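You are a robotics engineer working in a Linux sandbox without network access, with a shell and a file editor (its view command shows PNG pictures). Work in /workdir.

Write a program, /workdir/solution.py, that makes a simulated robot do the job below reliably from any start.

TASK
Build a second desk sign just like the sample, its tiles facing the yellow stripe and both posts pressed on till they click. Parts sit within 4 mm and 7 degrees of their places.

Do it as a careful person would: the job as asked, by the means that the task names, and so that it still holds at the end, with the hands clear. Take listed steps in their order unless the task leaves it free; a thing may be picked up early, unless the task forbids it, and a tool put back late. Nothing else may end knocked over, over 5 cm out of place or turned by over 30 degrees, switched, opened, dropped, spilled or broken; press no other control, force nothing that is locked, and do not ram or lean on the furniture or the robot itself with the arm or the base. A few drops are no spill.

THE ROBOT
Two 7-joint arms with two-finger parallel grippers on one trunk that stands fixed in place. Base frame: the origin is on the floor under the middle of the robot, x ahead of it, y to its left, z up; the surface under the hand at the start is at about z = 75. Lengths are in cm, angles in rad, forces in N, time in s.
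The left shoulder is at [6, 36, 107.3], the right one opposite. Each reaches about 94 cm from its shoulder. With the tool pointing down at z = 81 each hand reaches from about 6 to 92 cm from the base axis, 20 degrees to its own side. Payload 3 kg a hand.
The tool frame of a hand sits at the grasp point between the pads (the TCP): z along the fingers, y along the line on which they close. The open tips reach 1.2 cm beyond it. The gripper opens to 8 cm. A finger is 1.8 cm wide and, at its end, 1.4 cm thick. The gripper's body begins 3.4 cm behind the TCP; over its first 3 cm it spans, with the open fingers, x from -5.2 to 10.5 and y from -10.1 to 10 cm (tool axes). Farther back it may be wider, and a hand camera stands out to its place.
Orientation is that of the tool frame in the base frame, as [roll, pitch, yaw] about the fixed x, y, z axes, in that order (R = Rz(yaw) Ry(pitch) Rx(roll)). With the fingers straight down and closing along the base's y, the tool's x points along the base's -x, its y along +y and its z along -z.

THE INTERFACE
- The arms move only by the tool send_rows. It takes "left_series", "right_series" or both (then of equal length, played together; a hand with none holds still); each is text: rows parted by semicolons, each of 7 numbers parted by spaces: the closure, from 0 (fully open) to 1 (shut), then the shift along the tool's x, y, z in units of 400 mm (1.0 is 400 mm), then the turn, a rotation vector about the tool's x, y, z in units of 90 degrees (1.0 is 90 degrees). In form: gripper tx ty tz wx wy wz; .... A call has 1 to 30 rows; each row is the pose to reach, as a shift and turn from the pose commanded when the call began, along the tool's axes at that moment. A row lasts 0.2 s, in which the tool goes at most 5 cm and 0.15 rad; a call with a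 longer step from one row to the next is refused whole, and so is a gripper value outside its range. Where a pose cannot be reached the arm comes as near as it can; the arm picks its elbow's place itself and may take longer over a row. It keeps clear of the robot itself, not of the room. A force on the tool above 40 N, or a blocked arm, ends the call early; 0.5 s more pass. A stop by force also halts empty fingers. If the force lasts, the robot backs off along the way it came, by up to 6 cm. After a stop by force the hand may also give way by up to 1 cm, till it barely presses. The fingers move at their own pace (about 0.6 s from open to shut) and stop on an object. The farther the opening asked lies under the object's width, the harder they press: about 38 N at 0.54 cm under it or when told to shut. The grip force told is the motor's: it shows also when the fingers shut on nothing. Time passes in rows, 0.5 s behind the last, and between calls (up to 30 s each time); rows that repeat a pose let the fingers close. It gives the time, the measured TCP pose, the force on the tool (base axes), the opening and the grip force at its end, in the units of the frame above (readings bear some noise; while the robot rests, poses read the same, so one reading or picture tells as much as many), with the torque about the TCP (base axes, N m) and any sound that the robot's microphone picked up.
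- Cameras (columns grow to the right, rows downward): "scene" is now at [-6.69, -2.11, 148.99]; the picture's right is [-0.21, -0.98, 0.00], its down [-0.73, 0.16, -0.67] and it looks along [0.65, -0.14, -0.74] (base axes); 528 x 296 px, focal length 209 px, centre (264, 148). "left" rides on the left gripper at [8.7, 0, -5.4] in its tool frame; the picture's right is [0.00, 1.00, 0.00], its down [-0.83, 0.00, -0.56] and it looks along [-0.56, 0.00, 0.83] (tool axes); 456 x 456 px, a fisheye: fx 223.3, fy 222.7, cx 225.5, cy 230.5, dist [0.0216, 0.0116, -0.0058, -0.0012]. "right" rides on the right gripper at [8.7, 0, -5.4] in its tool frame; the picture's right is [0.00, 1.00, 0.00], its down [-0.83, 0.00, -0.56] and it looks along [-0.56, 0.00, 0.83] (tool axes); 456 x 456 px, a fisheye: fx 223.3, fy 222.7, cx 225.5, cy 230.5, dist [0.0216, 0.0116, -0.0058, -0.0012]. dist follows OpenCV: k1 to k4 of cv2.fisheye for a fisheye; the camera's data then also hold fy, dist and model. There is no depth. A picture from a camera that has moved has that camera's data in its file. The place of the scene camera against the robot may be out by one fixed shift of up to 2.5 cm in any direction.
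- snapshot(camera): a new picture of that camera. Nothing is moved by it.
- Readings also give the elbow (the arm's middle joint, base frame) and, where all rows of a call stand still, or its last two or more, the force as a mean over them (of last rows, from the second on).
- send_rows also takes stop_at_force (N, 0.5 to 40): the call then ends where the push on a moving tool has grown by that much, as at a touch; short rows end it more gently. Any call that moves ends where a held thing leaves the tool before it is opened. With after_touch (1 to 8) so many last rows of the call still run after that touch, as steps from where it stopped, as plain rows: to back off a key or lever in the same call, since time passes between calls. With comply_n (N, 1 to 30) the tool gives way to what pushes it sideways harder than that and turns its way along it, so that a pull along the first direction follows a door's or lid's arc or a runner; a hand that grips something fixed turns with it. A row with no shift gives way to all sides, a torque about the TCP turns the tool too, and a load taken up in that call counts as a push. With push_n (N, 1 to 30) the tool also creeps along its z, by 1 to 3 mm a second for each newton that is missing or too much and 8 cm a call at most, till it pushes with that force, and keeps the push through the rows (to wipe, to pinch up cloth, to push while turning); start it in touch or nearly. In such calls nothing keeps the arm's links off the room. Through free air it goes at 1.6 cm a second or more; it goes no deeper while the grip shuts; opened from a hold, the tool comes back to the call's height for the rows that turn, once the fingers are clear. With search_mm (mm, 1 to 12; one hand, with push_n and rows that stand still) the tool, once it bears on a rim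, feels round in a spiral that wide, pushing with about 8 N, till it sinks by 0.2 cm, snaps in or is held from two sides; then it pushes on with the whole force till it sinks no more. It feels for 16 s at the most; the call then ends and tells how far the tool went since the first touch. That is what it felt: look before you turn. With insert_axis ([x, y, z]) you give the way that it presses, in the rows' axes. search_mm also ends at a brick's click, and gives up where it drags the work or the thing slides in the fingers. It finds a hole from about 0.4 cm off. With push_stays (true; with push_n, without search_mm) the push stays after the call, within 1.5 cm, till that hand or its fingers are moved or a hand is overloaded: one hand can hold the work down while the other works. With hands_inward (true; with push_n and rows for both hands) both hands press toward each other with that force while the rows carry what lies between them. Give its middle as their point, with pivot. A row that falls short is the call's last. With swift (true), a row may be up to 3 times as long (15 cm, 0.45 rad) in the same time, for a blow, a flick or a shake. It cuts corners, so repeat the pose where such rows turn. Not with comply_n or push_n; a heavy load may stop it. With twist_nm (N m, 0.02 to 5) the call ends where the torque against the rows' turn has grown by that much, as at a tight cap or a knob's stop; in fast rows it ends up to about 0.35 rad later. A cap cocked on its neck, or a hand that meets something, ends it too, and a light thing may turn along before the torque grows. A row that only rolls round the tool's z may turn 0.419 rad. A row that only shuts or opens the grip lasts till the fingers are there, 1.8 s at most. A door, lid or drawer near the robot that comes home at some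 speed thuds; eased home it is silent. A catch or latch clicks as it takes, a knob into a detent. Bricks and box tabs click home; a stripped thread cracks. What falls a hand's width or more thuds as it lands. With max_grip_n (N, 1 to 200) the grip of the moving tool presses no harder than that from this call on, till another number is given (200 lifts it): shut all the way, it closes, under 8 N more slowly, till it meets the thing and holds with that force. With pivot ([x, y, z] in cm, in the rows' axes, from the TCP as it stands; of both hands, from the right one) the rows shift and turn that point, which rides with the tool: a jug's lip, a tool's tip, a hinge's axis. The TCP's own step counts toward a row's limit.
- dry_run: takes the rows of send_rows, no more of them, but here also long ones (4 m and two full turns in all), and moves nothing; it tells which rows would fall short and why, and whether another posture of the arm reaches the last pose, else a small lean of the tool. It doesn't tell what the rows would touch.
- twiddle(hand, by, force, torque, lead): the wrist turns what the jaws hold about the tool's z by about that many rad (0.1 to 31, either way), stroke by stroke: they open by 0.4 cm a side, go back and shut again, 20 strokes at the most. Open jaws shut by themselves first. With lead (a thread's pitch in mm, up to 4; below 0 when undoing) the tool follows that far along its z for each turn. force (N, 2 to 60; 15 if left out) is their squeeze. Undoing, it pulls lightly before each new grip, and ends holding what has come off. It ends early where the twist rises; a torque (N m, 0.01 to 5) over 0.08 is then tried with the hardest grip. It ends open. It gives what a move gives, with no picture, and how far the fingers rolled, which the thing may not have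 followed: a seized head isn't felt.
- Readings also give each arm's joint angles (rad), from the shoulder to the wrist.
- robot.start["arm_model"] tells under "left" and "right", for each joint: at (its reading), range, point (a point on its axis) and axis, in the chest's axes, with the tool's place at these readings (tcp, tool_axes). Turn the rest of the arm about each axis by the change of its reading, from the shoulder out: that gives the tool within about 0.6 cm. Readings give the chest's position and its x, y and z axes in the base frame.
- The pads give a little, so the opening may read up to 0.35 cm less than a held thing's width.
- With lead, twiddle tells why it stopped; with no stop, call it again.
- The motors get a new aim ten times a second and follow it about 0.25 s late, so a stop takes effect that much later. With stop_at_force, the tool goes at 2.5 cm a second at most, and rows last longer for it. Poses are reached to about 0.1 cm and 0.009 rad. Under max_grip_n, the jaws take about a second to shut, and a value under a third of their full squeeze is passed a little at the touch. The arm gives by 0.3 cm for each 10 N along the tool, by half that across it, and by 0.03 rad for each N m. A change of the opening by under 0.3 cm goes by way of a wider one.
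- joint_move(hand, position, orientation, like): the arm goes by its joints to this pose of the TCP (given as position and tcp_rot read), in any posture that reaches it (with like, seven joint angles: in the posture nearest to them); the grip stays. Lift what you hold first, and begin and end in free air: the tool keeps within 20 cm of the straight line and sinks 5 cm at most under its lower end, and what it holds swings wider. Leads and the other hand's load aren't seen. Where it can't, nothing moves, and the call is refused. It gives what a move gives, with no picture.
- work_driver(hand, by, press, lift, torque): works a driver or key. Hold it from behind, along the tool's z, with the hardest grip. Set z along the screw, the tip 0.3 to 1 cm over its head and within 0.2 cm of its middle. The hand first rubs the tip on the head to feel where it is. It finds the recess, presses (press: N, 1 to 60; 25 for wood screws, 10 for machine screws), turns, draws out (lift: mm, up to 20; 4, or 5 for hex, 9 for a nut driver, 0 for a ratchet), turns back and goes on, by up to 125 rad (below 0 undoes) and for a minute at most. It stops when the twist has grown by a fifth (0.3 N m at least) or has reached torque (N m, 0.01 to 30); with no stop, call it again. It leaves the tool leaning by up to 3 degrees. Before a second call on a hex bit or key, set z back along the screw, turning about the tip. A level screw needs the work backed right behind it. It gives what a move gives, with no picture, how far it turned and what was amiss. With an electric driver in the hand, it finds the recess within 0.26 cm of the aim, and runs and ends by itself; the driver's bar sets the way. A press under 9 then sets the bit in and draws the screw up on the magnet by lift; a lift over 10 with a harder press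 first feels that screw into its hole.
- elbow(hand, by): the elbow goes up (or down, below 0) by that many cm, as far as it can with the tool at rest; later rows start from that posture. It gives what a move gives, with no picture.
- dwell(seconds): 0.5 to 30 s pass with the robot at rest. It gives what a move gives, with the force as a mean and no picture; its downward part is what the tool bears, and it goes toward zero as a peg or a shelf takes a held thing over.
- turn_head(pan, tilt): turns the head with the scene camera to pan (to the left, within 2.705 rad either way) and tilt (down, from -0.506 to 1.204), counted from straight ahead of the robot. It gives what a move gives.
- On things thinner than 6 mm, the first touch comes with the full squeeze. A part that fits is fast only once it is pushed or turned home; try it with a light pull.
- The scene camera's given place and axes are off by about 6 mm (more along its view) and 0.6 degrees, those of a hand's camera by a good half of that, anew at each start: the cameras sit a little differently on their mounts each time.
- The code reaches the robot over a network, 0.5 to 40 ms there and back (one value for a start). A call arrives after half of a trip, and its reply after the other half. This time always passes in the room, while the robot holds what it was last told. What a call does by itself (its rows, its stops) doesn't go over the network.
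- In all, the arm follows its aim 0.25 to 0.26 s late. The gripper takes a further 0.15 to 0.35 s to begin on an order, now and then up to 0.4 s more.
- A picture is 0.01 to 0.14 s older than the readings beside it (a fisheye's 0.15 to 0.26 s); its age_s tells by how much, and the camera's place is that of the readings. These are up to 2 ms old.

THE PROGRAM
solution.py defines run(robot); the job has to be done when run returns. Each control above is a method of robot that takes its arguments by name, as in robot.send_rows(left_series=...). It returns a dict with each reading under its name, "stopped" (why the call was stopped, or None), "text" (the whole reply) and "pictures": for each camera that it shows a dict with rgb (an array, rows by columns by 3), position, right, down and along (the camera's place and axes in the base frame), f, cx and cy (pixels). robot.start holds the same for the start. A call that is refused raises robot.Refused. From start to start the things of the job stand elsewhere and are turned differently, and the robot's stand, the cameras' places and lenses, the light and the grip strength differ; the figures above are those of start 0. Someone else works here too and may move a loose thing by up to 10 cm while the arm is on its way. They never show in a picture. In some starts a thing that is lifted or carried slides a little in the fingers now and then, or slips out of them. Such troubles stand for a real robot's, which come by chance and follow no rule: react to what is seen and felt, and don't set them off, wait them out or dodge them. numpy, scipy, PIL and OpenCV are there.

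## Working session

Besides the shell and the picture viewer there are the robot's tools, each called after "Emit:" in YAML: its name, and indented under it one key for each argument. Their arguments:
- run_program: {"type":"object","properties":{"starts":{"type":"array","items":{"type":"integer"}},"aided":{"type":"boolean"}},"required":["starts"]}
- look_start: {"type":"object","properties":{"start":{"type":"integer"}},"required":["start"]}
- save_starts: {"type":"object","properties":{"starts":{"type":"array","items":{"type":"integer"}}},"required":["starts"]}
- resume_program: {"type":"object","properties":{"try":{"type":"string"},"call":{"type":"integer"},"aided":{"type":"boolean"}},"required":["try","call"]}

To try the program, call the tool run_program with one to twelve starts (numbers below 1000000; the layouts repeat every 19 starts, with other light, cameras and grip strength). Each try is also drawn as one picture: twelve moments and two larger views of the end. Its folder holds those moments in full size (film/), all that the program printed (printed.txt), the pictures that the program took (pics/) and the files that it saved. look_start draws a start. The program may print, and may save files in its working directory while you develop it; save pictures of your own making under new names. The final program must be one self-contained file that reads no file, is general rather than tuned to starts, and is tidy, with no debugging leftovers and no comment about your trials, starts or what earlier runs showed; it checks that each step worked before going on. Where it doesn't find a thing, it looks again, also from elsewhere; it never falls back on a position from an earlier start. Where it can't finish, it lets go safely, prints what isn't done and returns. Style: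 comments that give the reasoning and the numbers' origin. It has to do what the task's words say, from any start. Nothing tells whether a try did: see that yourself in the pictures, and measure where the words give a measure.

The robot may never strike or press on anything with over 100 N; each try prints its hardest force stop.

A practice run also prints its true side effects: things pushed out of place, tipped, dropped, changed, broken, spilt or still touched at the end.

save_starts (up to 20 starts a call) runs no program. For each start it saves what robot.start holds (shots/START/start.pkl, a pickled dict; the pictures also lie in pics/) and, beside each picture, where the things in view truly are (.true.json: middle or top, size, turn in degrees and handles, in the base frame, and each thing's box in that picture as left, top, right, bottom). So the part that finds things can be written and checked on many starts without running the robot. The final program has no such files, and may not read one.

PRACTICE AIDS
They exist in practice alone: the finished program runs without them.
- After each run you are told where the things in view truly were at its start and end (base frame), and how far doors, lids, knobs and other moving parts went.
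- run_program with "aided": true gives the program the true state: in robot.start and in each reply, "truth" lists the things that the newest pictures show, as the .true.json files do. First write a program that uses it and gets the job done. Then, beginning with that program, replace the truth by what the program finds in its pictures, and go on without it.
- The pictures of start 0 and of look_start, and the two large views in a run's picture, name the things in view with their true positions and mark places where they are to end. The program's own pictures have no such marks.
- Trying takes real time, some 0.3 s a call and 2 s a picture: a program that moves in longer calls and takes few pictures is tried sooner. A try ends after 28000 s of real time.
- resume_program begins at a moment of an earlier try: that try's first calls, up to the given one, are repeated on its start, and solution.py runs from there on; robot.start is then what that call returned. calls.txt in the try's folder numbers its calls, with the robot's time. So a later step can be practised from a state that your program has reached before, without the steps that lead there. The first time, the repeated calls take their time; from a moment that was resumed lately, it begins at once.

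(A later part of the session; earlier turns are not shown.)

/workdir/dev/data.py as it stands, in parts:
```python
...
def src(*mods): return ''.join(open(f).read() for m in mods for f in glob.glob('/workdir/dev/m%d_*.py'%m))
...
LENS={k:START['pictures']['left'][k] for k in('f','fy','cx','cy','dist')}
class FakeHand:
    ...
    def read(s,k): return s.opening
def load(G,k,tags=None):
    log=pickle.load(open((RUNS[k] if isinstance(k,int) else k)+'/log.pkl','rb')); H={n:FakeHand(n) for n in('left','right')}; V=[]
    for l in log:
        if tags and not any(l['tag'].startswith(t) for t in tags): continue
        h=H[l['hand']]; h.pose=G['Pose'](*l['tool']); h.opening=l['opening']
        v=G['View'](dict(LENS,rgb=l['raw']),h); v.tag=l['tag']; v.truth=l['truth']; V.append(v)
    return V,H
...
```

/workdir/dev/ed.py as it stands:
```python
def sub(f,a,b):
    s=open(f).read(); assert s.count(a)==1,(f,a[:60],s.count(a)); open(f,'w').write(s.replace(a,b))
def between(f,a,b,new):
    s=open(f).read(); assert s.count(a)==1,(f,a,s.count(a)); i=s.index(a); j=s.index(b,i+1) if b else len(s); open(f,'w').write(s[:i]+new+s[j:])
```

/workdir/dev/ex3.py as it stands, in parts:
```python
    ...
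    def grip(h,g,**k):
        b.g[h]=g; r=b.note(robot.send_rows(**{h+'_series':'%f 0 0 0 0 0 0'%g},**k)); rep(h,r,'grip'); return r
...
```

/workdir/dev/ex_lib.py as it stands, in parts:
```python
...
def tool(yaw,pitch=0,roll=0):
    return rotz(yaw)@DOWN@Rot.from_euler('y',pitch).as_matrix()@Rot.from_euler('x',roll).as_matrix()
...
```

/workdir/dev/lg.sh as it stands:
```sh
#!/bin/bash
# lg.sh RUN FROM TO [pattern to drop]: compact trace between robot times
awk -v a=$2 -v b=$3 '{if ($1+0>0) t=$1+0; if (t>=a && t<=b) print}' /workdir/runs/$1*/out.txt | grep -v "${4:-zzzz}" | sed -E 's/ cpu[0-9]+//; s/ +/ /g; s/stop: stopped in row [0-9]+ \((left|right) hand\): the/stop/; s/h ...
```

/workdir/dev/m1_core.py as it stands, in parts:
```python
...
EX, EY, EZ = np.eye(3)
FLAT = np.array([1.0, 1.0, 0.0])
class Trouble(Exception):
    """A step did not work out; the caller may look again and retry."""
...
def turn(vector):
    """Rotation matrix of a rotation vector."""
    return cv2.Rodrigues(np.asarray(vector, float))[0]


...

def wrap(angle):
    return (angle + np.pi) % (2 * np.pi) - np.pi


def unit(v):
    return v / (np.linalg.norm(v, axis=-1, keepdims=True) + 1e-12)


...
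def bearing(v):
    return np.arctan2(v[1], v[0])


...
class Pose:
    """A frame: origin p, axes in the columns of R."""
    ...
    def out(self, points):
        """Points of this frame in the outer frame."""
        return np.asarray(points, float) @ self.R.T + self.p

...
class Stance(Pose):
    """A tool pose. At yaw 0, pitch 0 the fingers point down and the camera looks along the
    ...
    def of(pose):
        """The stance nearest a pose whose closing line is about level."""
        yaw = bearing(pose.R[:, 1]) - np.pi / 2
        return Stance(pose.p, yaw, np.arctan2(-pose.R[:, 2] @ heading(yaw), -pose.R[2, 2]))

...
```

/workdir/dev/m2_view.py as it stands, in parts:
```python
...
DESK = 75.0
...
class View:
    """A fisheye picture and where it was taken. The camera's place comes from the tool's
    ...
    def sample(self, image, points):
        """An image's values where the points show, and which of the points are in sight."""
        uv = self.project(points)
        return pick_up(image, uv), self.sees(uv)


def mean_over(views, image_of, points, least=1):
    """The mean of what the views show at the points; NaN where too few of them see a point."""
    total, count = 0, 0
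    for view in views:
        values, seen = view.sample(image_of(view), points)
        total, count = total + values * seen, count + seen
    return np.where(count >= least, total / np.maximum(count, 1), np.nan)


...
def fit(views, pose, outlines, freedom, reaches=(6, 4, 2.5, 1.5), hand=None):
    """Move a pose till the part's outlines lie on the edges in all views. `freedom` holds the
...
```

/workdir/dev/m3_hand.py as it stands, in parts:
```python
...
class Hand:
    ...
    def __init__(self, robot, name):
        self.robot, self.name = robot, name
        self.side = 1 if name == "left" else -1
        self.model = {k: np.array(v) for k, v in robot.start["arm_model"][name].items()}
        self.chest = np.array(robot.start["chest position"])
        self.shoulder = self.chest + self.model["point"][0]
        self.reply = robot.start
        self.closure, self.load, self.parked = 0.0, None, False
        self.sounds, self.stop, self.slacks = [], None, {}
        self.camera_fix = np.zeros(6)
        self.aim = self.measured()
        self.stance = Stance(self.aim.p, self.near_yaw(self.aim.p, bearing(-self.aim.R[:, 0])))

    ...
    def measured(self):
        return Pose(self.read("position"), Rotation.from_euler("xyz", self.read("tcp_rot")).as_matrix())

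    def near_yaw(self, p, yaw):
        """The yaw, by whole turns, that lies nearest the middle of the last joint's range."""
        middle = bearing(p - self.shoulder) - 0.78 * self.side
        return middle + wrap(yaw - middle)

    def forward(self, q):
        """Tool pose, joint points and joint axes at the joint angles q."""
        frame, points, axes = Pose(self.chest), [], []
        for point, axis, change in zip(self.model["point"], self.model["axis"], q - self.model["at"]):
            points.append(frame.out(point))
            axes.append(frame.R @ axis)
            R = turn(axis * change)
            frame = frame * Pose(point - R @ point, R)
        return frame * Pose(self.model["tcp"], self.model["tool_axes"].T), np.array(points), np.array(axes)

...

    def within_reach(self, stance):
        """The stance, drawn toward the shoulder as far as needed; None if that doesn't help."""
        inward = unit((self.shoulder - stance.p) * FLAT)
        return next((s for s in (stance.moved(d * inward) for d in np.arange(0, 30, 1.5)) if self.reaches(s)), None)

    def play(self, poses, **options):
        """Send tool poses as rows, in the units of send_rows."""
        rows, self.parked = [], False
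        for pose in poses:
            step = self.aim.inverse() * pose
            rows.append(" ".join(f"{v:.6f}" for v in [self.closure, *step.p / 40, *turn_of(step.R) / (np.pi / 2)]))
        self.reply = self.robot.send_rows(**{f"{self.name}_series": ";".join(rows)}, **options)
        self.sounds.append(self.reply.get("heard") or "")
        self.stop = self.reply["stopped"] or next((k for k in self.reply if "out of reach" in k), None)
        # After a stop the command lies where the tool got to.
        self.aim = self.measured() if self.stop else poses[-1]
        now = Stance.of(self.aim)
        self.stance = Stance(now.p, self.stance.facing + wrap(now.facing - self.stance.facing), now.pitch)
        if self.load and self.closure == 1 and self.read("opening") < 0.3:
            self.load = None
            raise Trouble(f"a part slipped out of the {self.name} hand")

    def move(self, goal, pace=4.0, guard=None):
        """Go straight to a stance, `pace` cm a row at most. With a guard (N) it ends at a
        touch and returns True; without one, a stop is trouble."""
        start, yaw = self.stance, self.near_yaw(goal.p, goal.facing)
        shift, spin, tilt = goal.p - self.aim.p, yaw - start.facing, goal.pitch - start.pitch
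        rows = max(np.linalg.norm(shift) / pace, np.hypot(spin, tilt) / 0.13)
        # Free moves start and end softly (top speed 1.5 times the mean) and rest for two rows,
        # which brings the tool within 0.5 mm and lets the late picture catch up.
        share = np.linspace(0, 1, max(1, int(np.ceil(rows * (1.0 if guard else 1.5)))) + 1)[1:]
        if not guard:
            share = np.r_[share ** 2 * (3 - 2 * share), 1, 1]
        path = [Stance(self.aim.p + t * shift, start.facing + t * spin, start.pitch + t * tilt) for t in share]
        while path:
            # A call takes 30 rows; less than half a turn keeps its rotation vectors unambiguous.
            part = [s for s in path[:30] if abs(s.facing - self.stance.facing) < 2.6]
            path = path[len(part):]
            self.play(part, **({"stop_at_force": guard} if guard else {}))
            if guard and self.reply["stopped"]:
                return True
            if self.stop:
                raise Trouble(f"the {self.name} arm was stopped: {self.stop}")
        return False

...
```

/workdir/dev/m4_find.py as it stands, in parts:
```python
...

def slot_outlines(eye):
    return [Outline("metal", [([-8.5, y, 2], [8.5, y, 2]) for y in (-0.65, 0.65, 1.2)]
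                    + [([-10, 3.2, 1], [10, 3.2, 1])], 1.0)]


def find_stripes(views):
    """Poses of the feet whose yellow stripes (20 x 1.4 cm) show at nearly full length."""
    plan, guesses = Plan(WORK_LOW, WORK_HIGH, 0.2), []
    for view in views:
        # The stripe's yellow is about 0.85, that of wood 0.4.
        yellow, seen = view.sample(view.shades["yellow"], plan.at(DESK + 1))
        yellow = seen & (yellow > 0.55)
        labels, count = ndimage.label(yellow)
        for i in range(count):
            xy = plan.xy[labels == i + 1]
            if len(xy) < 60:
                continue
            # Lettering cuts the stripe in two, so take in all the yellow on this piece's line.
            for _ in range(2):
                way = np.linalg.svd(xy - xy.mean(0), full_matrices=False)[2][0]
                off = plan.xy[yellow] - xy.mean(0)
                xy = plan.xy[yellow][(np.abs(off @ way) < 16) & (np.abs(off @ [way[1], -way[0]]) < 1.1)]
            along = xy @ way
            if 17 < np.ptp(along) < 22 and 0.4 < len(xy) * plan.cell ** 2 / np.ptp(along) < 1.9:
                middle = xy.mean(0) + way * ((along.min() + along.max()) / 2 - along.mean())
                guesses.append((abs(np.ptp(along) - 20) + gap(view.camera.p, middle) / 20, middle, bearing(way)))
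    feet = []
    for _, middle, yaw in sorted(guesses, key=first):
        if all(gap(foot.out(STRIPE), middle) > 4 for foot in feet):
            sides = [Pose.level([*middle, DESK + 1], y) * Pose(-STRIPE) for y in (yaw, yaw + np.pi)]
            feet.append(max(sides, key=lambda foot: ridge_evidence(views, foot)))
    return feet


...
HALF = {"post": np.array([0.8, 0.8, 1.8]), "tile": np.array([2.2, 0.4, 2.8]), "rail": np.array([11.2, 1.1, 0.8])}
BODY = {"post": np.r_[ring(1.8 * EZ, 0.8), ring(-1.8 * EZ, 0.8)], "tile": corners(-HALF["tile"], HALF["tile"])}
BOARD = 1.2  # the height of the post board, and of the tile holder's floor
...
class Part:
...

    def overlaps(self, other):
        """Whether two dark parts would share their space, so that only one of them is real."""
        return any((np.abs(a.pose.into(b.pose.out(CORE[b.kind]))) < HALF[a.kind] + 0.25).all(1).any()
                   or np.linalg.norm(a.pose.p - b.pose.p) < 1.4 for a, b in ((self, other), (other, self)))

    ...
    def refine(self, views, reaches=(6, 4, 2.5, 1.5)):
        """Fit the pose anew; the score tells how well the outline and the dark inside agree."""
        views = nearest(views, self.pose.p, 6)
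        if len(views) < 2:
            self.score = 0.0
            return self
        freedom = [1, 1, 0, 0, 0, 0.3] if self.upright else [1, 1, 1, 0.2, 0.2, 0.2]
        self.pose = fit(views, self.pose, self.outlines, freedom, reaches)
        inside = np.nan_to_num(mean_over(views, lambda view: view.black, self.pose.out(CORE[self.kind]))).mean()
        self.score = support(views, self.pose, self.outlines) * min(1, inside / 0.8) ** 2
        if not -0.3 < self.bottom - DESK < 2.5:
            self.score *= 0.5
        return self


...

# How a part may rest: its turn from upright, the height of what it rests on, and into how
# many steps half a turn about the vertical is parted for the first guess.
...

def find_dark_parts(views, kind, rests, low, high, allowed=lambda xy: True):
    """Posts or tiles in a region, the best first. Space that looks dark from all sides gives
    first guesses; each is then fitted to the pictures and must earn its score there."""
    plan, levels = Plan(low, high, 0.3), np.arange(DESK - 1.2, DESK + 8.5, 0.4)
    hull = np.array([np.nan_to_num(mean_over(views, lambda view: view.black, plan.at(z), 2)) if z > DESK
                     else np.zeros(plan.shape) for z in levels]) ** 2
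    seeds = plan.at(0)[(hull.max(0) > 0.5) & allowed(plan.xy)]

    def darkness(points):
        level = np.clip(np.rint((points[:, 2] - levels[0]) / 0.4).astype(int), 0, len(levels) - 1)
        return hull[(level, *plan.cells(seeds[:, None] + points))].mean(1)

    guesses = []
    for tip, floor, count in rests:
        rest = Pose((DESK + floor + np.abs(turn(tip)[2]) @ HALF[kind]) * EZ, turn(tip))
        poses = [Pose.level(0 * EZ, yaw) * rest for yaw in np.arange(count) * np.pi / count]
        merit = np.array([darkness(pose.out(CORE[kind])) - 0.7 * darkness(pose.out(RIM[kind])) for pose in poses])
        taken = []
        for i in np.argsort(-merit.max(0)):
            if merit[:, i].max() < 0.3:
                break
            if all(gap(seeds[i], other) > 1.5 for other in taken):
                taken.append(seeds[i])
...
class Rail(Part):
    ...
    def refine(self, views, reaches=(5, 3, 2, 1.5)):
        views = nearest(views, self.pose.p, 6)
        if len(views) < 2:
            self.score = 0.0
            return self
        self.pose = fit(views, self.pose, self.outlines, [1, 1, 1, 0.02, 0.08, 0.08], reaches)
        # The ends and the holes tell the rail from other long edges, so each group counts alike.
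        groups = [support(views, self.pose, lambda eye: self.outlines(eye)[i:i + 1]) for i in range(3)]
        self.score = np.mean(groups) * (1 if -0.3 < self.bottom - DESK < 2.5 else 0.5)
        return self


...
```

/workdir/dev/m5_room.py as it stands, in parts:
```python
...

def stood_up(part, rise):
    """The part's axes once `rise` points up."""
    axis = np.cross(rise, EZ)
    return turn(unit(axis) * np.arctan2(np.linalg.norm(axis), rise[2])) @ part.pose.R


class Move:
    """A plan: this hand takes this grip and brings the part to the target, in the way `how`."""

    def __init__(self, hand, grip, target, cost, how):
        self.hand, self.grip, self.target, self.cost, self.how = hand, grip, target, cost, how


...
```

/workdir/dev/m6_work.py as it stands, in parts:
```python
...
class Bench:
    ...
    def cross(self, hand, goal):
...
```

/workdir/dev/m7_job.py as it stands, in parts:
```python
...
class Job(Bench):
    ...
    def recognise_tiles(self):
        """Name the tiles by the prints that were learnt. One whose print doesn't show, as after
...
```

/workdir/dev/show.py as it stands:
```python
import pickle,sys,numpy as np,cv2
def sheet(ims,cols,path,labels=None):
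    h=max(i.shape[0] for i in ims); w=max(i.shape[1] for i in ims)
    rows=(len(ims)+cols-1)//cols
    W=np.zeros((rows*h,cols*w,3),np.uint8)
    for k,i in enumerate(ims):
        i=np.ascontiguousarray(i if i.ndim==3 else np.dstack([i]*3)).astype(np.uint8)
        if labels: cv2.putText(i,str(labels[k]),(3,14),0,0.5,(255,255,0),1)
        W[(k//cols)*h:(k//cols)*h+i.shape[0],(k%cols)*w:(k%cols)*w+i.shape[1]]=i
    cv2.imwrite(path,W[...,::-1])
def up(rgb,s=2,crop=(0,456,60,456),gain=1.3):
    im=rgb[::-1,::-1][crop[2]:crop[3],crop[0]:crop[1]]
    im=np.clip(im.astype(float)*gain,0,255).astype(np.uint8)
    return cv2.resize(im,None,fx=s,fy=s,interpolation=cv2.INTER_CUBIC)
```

```bash
cd /workdir/dev; cat > t30.py <<'E'
exec(open('data.py').read()); exec(src(1,2,3,4,5,6,7))
def loadf(run):
    log=pickle.load(open(glob.glob('/workdir/runs/'+run+'*')[0]+'/log.pkl','rb')); H={n:FakeHand(n) for n in('left','right')}; V=[]
    for l in log:
        h=H[l['hand']]; h.pose=Pose(*l['tool']); h.opening=l['opening']; h.camera_fix=l['fix'] if np.any(l['fix']) else h.camera_fix
        v=View(dict(LENS,rgb=l['raw']),h); v.tag=l['tag']; v.truth=l['truth']; v.t=l['t']; v.raw=l['raw']; V.append(v)
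    return V
E
cat > t31.py <<'E'
exec(open('t30.py').read())
ims=[];lab=[]
for run in ('014_start67','014_start70'):
    V=loadf(run); S=[v for v in V if v.tag.endswith('read_sample')]
    for v in S[:3]: ims.append(up(v.raw,1)); lab.append('%s %.0f'%(run[-2:],v.t)); 
    print(run, S[0].truth['sample sign'][0]['centre'],S[0].truth['sample sign'][0]['yaw'],[ (v.hand.name,v.tool.p) for v in S[:6]])
sheet(ims,3,'/tmp/a.png',lab)
E
python t31.py; W=190 ./lg.sh 014_start67 1000 9999 'locate_foot\|^ *tile\|^ *post\|^ *sample\|^ *foot\|work_in\|enter\|end_off' | tail -32;  W=200 ./lg.sh 014_start70 600 9999 'locate_foot\|^ *tile\|^ *post\|^ *sample\|^ *foot\|work_in\|enter\|end_off' | tail -28 | head -12
```

```text
014_start67 [97.3, -28.6, 80.2] -124.0 [('right', array([ 86.14, -21.13,  88.04])), ('right', array([ 87.91, -24.26,  87.95])), ('right', array([ 86.56, -28.32,  88.1 ])), ('right', array([ 83.44, -34.5 ,  94.36])), ('right', array([ 83.2 , -31.53,  93.28])), ('right', array([ 82.53, -28.48,  88.16]))]
014_start70 [86.6, -24.7, 80.2] -90.0 [('right', array([ 77.24, -20.06,  88.  ])), ('right', array([ 77.24, -25.34,  87.84])), ('right', array([ 77.01, -30.44,  93.52])), ('right', array([ 79.33, -19.99,  86.73])), ('right', array([ 76.73, -26.57,  87.61])), ('right', array([ 77.18, -31.02,  93.27]))]
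1121.1 free_hands
1132.8 survey 7
1186.8 = survey 
 rail@[66.52 -13.69 76.86] y166 up[-0. 0.01 1.] s0.89
1186.8 place_foot
1186.8 mount rail@[66.52 -13.69 76.86] y166 up[-0. 0.01 1.] s0.89 rail
1196.8 = examine rail@[66.59 -13.67 76.94] y166 up[0. -0. 1.] s0.74
1196.8 pick Move(mount left S[65.62 -13.43 77.78] y-194 p0.17 w2.2 o4.0 -> S[78.82 5.35 82.38] y-137 p0.17 c3.0)
1211.3 * call 650 stop force on the too  [65.68 -13.49 78.35] F [0.1 0. -0.1]
1211.3 !! TROUBLE the fingers met something on their way down
1211.3 free_hands
1223.0 survey 8
1275.6 = survey 
 rail@[66.51 -13.69 76.85] y166 up[-0. 0. 1.] s0.86
1275.6 place_foot
1275.6 mount rail@[66.51 -13.69 76.85] y166 up[-0. 0. 1.] s0.86 rail
1285.6 = examine rail@[66.58 -13.65 76.95] y166 up[0. 0. 1.] s0.65
1285.6 pick Move(mount left S[65.61 -13.4 77.79] y-194 p0.17 w2.2 o4.0 -> S[78.82 5.35 82.38] y-137 p0.17 c3.0)
1298.7 * call 691 stop force on the too  [65.67 -13.32 78.34] F [-0.2 0.2 0.1]
1298.7 !! TROUBLE the fingers met something on their way down
1298.7 free_hands
1310.4 survey 9
1368.9 = survey 
 rail@[66.52 -13.66 76.84] y166 up[-0. 0. 1.] s0.89
1368.9 place_foot
1368.9 mount rail@[66.52 -13.66 76.84] y166 up[-0. 0. 1.] s0.89 rail
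1378.9 = examine rail@[66.57 -13.66 76.93] y166 up[0. 0. 1.] s0.67
1378.9 pick Move(mount left S[65.6 -13.42 77.77] y-194 p0.17 w2.2 o4.0 -> S[78.83 5.38 82.38] y-137 p0.17 c3.0)
1393.3 * call 733 stop force on the too  [65.58 -13.44 78.36] F [1.1 0.1 1.6]
1393.3 !! TROUBLE the fingers met something on their way down
1393.3 free_hands
1405.0 end; calls 736 pictures 211 cpu 164
```

View /tmp/a.png

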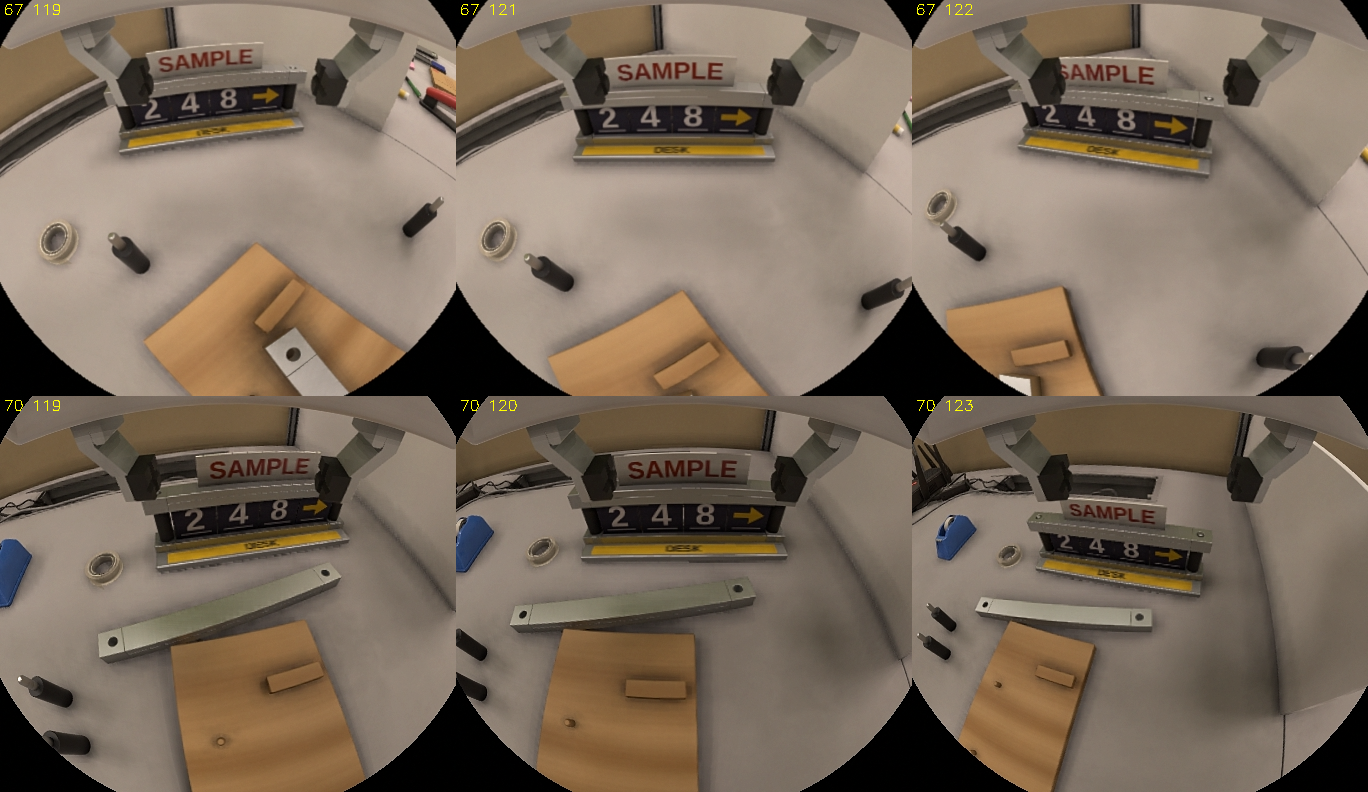

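```bash
cd /workdir/dev; cat > t31.py <<'E'
exec(open('t30.py').read())
ims=[];lab=[]
V=loadf('014_start67'); S=[v for v in V if v.tag.endswith('inspect')]
for v in S[-3:]: ims.append(up(v.raw,1)); lab.append('%.0f'%(v.t))
V=loadf('014_start58'); S=[v for v in V if v.t>600 and v.tag.endswith('inspect')]
for v in S[:9:3]: ims.append(up(v.raw,1)); lab.append('%.0f'%(v.t))
sheet(ims,3,'/tmp/a.png',lab)
E
python t31.py; W=170 ./lg.sh 014_start58 500 9999 'locate_foot\|^ *tile\|^ *post\|^ *sample\|^ *foot\|work_in\|enter\|end_off\|free_h\|place_f\|rail@\|survey' | head -40;  W=200 ./lg.sh 014_start70 215 9999 'locate_foot\|^ *tile\|^ *post\|^ *sample\|^ *foot\|work_in\|enter\|end_off' | grep -B4 Traceback
```

```text
 512.8 mount tile[tile 1]@[96.04 -18.66 76.68] y-12 up[-0.11 -0.99 0.05] s0.51 tile 1
 512.8 !! TROUBLE there is no way to bring the part for 'tile 1' to its seat
 571.1 mount tile[tile 1]@[95.64 -19.68 76.64] y-16 up[-0.19 -0.98 -0.] s0.52 tile 1
 571.1 !! TROUBLE there is no way to bring the part for 'tile 1' to its seat
 626.3 mount tile[tile 1]@[57.86 20.12 75.3] y101 up[-0.05 1. 0.] s0.52 tile 1
 634.1 = examine tile[tile 1]@[57.42 20.1 75.34] y101 up[0. 1. -0.05] s0.97
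 634.1 pick Move(put left S[57.42 20.1 76.29] y11 p0.00 w4.4 o6.2 -> S[54.99 20.05 76.35] y-79 p-0.05 c0.5)
 648.1 = pick opening 4.28
 648.1 put_down left P[55. 20. 75.4] y10.8
 658.7 * call 371 stop force on the to  [54.94 20.11 76.88] F [-0.6 0.2 0.2]
 669.4 = examine tile[tile 1]@[54.95 20.07 75.33] y11 up[-0. 1. -0.04] s0.98
 669.4 pick Move(put left S[54.95 20.07 76.28] y-79 p0.00 w4.4 o6.2 -> S[54.99 20.04 76.35] y-79 p-0.04 c0.0)
 677.7 * call 385 stop force on the too  [54.9 20.11 76.24] F [0.9 -0.6 0.9]
 682.2 = pick opening 4.31
 682.2 put_down left P[55. 20. 75.4] y11.2
 689.5 * call 392 stop force on the to  [55.07 20.02 76.38] F [0.3 -0.6 0.2]
 700.1 = examine tile[tile 1]@[55.09 19.98 75.27] y12 up[-0.02 1. -0.04] s1.00
 700.1 pick Move(put left S[55.09 19.98 76.22] y-78 p0.00 w4.4 o6.2 -> S[54.99 20.04 76.35] y-78 p-0.04 c0.0)
 713.0 = pick opening 4.32
 713.0 put_down left P[55. 20. 75.4] y11.7
 720.6 * call 414 stop force on the to  [54.98 20.01 76.36] F [0.2 0.4 -0.1]
 731.0 = examine tile[tile 1]@[54.95 20.02 75.29] y11 up[0. 1. -0.05] s0.94
 731.0 pick Move(put left S[54.95 20.02 76.24] y-79 p0.00 w4.4 o6.2 -> S[54.99 20.05 76.35] y-79 p-0.05 c0.0)
 738.7 * call 428 stop force on the too  [54.98 20.07 76.24] F [0. 0.2 0.4]
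 743.2 = pick opening 4.30
 743.2 put_down left P[55. 20. 75.4] y10.9
 750.8 * call 435 stop force on the to  [54.95 19.96 76.48] F [0. -1.2 -0.2]
 761.4 = examine tile[tile 1]@[54.97 19.97 75.31] y11 up[0. 1. -0.05] s0.96
 761.4 pick Move(put left S[54.97 19.97 76.26] y-79 p0.00 w4.4 o6.2 -> S[54.99 20.05 76.35] y-79 p-0.05 c0.0)
 769.2 * call 449 stop force on the too  [54.83 19.95 76.26] F [0.8 1.1 0.6]
 773.7 = pick opening 4.28
 773.7 put_down left P[55. 20. 75.4] y11.3
 781.4 * call 456 stop force on the to  [55.07 20.09 76.55] F [0.3 0.2 0.2]
 791.8 = examine tile[tile 1]@[55.01 20.06 75.3] y11 up[-0.01 1. -0.05] s1.00
 791.8 pick Move(put left S[55.01 20.06 76.25] y-79 p0.00 w4.4 o6.2 -> S[54.99 20.04 76.35] y-79 p-0.05 c0.0)
 803.6 = pick opening 4.32
 803.6 put_down left P[55. 20. 75.4] y11.3
 811.2 * call 477 stop force on the to  [54.97 19.96 76.36] F [0.9 -0.5 0.6]
 821.9 = examine tile[tile 1]@[54.98 19.9 75.28] y11 up[-0. 1. -0.04] s0.98
 821.9 pick Move(put left S[54.98 19.9 76.23] y-79 p0.00 w4.4 o6.2 -> S[54.99 20.04 76.35] y-79 p-0.04 c0.0)
 345.5 = check_load P[-0.06 0. 1.03] y-175.0
 358.1 * call 197 stop: None heard: snap [51.49 14.35 79.85] F [1. -2.4 1.9]
 371.7 = confirm post@[9.87 -0.03 3.8] y-120 up[0.01 -0.01 1.] s0.88
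 371.7 mount tile[tile 1]@[64.23 23.92 79.] y-73 up[0. 0. 1.] s0.75 tile 1
 371.7 Traceback (most recent call last):
```

View /tmp/a.png

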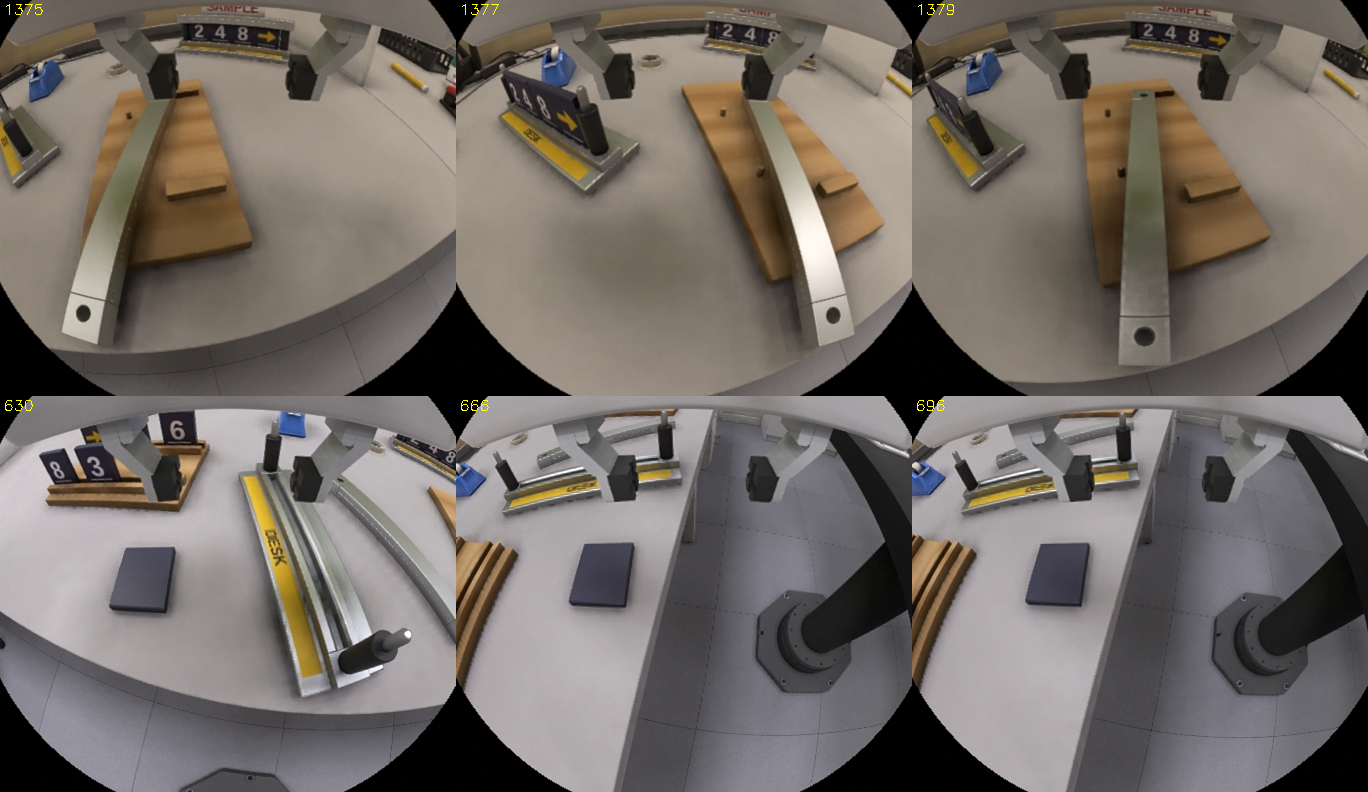

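```bash
cd /workdir/dev
mkdir -p bak5; cp m*.py dbg.py bak5/; python - <<'E'
import pickle,glob,collections
c=collections.Counter()
for d in glob.glob('/workdir/runs/014*'):
    for k,s,r in pickle.load(open(d+'/track.pkl','rb')):
        if r.get('stopped'): c[''.join(ch for ch in r['stopped'] if not ch.isdigit())[:150]]+=1
        if r.get('heard'): c['H:'+r['heard']]+=1
for k,v in c.items(): print(v,k)
E
grep -n -B3 -A4 "slipped" ../runs/014_start6[45]/out.txt | cut -c1-170 | sed 's/.*out.txt//' | head -60
```

```text
3 stopped in row  (right hand): the held thing left the tool; the commanded pose is now the measured one
38 stopped in row  (right hand): the force on the tool changed by as much as was asked; the commanded pose now lies on the row's line, as far along as th
66 stopped in row  (left hand): the force on the tool changed by as much as was asked; the commanded pose now lies on the row's line, as far along as the
13 H:snap
1 H:pop
3 stopped in row  (left hand): the held thing left the tool; the commanded pose is now the measured one
1 H:thud, thud
1 stopped in row  (left hand): the force on the tool passed its limit at  N (the readings are from after the stop); the commanded pose is now the measur
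-21- 146.6      = pick opening 2.38 cpu0
-22- 146.6    put_down right P[67.5  7.5 75. ] y147.1
-23- 150.2        * call 71 stop: stopped in row 10 (right hand): the held thing lef heard: None [68.65  5.42 81.38] F [0.6 1.1 0.3]
:24: 150.2      !! TROUBLE a part slipped out of the right hand
-25- 150.2  free_hands
-26- 158.4  survey 1
-27- 197.4        = locate_foot P[70.85  1.73 75.  ] y100.4 cpu0
-28- 213.9    = survey 
--
-117- 607.0    pick Move(mount left S[68.61 38.16 80.4 ] y91 p0.17 w0.8 o2.6 -> S[70.44  3.99 80.2 ] y-80 p0.17 c2.9)
-118- 620.9      = pick opening 0.78 cpu0
-119- 627.2        * call 384 stop: stopped in row 22 (left hand): the held thing left heard: None [73.97 19.54 87.25] F [ 0.8  0.1 -1.2]
:120: 627.2      !! TROUBLE a part slipped out of the left hand
-121- 627.2  free_hands
-122- 631.7  survey 2
-123- 671.2        = locate_foot P[70.83  1.7  75.  ] y100.3 cpu0
-124- 686.4    = survey 
--
-156- 832.9      = pick opening 4.33 cpu0
-157- 832.9    put_down left P[57.5 -7.5 77.8] y-23.4
-158- 835.0        * call 494 stop: stopped in row 5 (left hand): the held thing left  heard: thud, thud [58.24 -5.99 83.65] F [ 0.5 -0.7  0.7]
:159: 835.0      !! TROUBLE a part slipped out of the left hand
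-160- 835.0  free_hands
-161- 841.8  survey 3
-162- 880.0        = locate_foot P[70.82  1.69 75.  ] y100.2 cpu0
-163- 896.2    = survey 
--
-21- 148.4      = pick opening 2.37 cpu0
-22- 148.4    put_down right P[72.5 -2.5 75. ] y-80.3
-23- 152.1        * call 71 stop: stopped in row 9 (right hand): the held thing left heard: None [72.62 -2.35 81.37] F [-0.9  0.2  0.5]
:24: 152.1      !! TROUBLE a part slipped out of the right hand
-25- 152.1  free_hands
-26- 159.3  survey 1
-27- 197.4        = locate_foot P[74.53 -4.4  75.  ] y-71.6 cpu0
-28- 221.2    = survey 
--
-70- 385.7      = examine post@[ 59.59 -14.24  76.8 ] y13 up[0. 0. 1.] s0.89 cpu0
-71- 385.7    pick Move(mount right S[ 59.59 -14.24  77.8 ] y0 p0.00 w1.6 o3.4 -> S[ 70.57 -12.23  79.8 ] y-24 p0.00 c0.1)
-72- 398.7      = pick opening 1.52 cpu0
:73: 401.7      !! TROUBLE a part slipped out of the right hand
-74- 401.7  free_hands
-75- 402.6      * call 225 stop: stopped in row 2 (right hand): the held thing left heard: None [64.37 -5.24 87.06] F [ 0.6 -0.2  0.9]
-76- 402.6    !! TROUBLE the right arm was stopped: stopped in row 2 (right hand): the held thing left the tool; the commanded pose is now the 
-77- 402.6  free_hands
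```

```bash
cd /workdir/dev; cat > e1.py <<'E'
from ed import *
# ---- m2
sub('m2_view.py','''    total, count = 0, 0
    for view in views:''','''    total, count = np.zeros((2, *np.shape(points)[:-1]))
    for view in views:''')
# ---- m3
between('m3_hand.py','    def within_reach','    def play','''    def within_reach(self, stance):
        """The nearest stance that the arm takes freely, drawn toward the shoulder or turned toward
        the middle of the wrist's range (1 rad counts as 15 cm); None if that doesn't help."""
        inward = unit((self.shoulder - stance.p) * FLAT)
        easing = np.sign(wrap(self.easy_yaw(stance.p) - stance.facing))
        changes = sorted(itertools.product(np.arange(0, 30, 1.5), (0, 0.2, 0.5, 1)), key=lambda c: c[0] + 15 * c[1])
        stances = (Stance(stance.p + d * inward, stance.facing + a * easing, stance.pitch) for d, a in changes)
        return next(filter(self.reaches, stances), None)

''')
between('m3_hand.py','    def near_yaw','    def forward','''    def easy_yaw(self, p):
        """The yaw that puts the last joint in the middle of its range."""
        return bearing(p - self.shoulder) - 0.78 * self.side

    def near_yaw(self, p, yaw):
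        """The yaw, by whole turns, that lies within the last joint's range."""
        return self.easy_yaw(p) + wrap(yaw - self.easy_yaw(p))

''')
between('m3_hand.py','        self.stop = self.reply["stopped"] or','    def move','''        self.short = any("out of reach" in key for key in self.reply)
        # After a stop the command lies where the tool got to.
        self.aim = self.measured() if self.reply["stopped"] or self.short else poses[-1]
        now = Stance.of(self.aim)
        self.stance = Stance(now.p, self.stance.facing + wrap(now.facing - self.stance.facing), now.pitch)
        if self.load and self.closure == 1 and (self.read("opening") < 0.3 or self.told("left the tool")):
            part, part.pose, self.load = self.load.part, self.aim * self.load.held, None
            part.score = 0.0
            raise Trouble(f"the {part.kind} slipped out of the {self.name} hand")

    def told(self, words):
        return words in (self.reply["stopped"] or "")

''')
sub('m3_hand.py','''            part, part.pose, self.load = self.load.part, self.aim * self.load.held, None
            part.score = 0.0
''','''            grip, self.load = self.load, None
            part = grip.part
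            part.pose, part.score = self.aim * grip.held, 0.0
''')
sub('m3_hand.py','self.sounds, self.stop, self.slacks = [], None, {}','self.sounds, self.short, self.slacks = [], False, {}')
between('m3_hand.py','            if guard and self.reply["stopped"]:','        return False','''            if self.told("left the tool"):
                # The report of a loss that the fingers' opening has told already.
                return self.move(goal, pace, guard)
            if guard and self.told("as was asked"):
                return True
            if self.reply["stopped"] or self.short:
                raise Trouble(f"the {self.name} arm was stopped: {self.reply['stopped'] or 'out of reach'}")
''')
# ---- m4
between('m4_find.py','def slot_outlines','def find_stripes','')
sub('m4_find.py','''    def overlaps(self, other):''','''    def resting(self, floor=0.0):
        """The pose on a level floor, with that side down which is most nearly down now."""
        i = np.abs(self.pose.R[2]).argmax()
        up = self.pose.R[:, i] * np.sign(self.pose.R[2, i])
        return Pose(self.pose.p * FLAT + (DESK + floor + HALF[self.kind][i]) * EZ, righting(up) @ self.pose.R)

    def fit_at_rest(self, views, freedom, reaches):
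        """Fit the pose. Height and tilt are what pictures tell worst, so a part that lies on the
        desk or the board within 3.5 mm is taken to do so exactly."""
        if not self.upright or self.kind == "rail":
            self.pose = fit(views, self.pose, self.outlines, freedom, reaches)
            reaches = reaches[-2:]
        for pose in (self.resting(0), self.resting(BOARD)):
            if np.abs(pose.out(BODY[self.kind]) - self.pose.out(BODY[self.kind]))[:, 2].max() < 0.35 or self.upright and False:
                pass

    def overlaps(self, other):''')
between('m4_find.py','    def fit_at_rest','    def overlaps','''    def fit_at_rest(self, views, freedom, reaches):
        """Fit the pose. Height and tilt are what pictures tell worst, so a part that rests on the
        desk or the board within 3.5 mm is taken to do so exactly."""
        def at_rest():
            body = BODY[self.kind]
            return next((pose for pose in (self.resting(0), self.resting(BOARD))
                         if np.abs(pose.out(body) - self.pose.out(body))[:, 2].max() < 0.35), None)

        # A post or a tile that stands cannot lean.
        if self.kind == "rail" or not (self.upright and at_rest()):
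            self.pose, reaches = fit(views, self.pose, self.outlines, freedom, reaches), reaches[-2:]
        pose = at_rest()
        if pose:
            up = np.abs(pose.R[2]).round()
            self.pose = fit(views, pose, self.outlines, np.r_[1 - up, max(freedom[3:]) * up], reaches)

''')
sub('m4_find.py','''        freedom = [1, 1, 0, 0, 0, 0.3] if self.upright else [1, 1, 1, 0.2, 0.2, 0.2]
        self.pose = fit(views, self.pose, self.outlines, freedom, reaches)
''','''        self.fit_at_rest(views, [1, 1, 1, 0.25, 0.25, 0.25], reaches)
''')
sub('m4_find.py','''        if not -0.3 < self.bottom - DESK < 2.5:
            self.score *= 0.5
        return self''','''        self.score *= 1 if -0.35 < self.bottom - DESK < 2.5 else 0.5
        return self''')
sub('m4_find.py','self.pose = fit(views, self.pose, self.outlines, [1, 1, 1, 0.02, 0.08, 0.08], reaches)','self.fit_at_rest(views, [1, 1, 1, 0.02, 0.08, 0.08], reaches)')
sub('m4_find.py','self.score = np.mean(groups) * (1 if -0.3 < self.bottom - DESK < 2.5 else 0.5)','''# It may lie on anything up to the sign's tiles, whose top is at 6.6 cm.
        self.score = np.mean(groups) * (1 if -0.35 < self.bottom - DESK < 7 else 0.5)''')
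between('m4_find.py','# How a part may rest','def find_dark_parts','''# How a part may rest: its axes, the height of what it rests on, and into how many steps half
# a turn about the vertical is parted for the first guess. One that fell may lean on something.
ON_SIDE = turn(np.pi / 2 * EY)
IN_HOLDER = [(np.eye(3), BOARD, 24)]
RESTS = {"post": [(R, floor, count) for R, count in ((np.eye(3), 1), (turn(np.pi / 2 * EX), 8)) for floor in (0, BOARD)],
         "tile": IN_HOLDER + [(np.eye(3), 0, 24), (ON_SIDE, 0, 24)] + [(turn(np.pi / 2 * EX), floor, 12) for floor in (0, BOARD, 2.2)]}
LEANING = {kind: [(turn(np.radians(tilt) * EX) @ R, floor, 12) for tilt in (30, 65, 115, 150) for R in edges for floor in (0, BOARD)]
           for kind, edges in (("post", [np.eye(3)]), ("tile", [np.eye(3), ON_SIDE]))}


''')
sub('m4_find.py','''    for tip, floor, count in rests:
        rest = Pose((DESK + floor + np.abs(turn(tip)[2]) @ HALF[kind]) * EZ, turn(tip))''','''    for R, floor, count in rests:
        rest = Pose((DESK + floor + np.abs(R[2]) @ HALF[kind]) * EZ, R)''')
sub('m4_find.py','''def find_dark_parts(views, kind, rests, low, high, allowed=lambda xy: True):''','''def find_dark_parts(views, kind, rests, low, high, allowed):''')
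sub('m1_core.py','''def wrap(angle):''','''def righting(up):
    """The shortest rotation that makes a direction point up."""
    axis = np.cross(up, EZ)
    return turn(unit(axis) * np.arctan2(np.linalg.norm(axis), up[2]))


def wrap(angle):''')
between('m5_room.py','def stood_up','class Move','')
E
python e1.py; grep -n "stood_up\|\.stop\b" m*.py dbg.py
```

```text
m7_job.py:206:        return cheapest(best_move(self.hands, relief, grips_to_raise(part, rise), spots(stood_up(part, rise))) for rise in rises)
```

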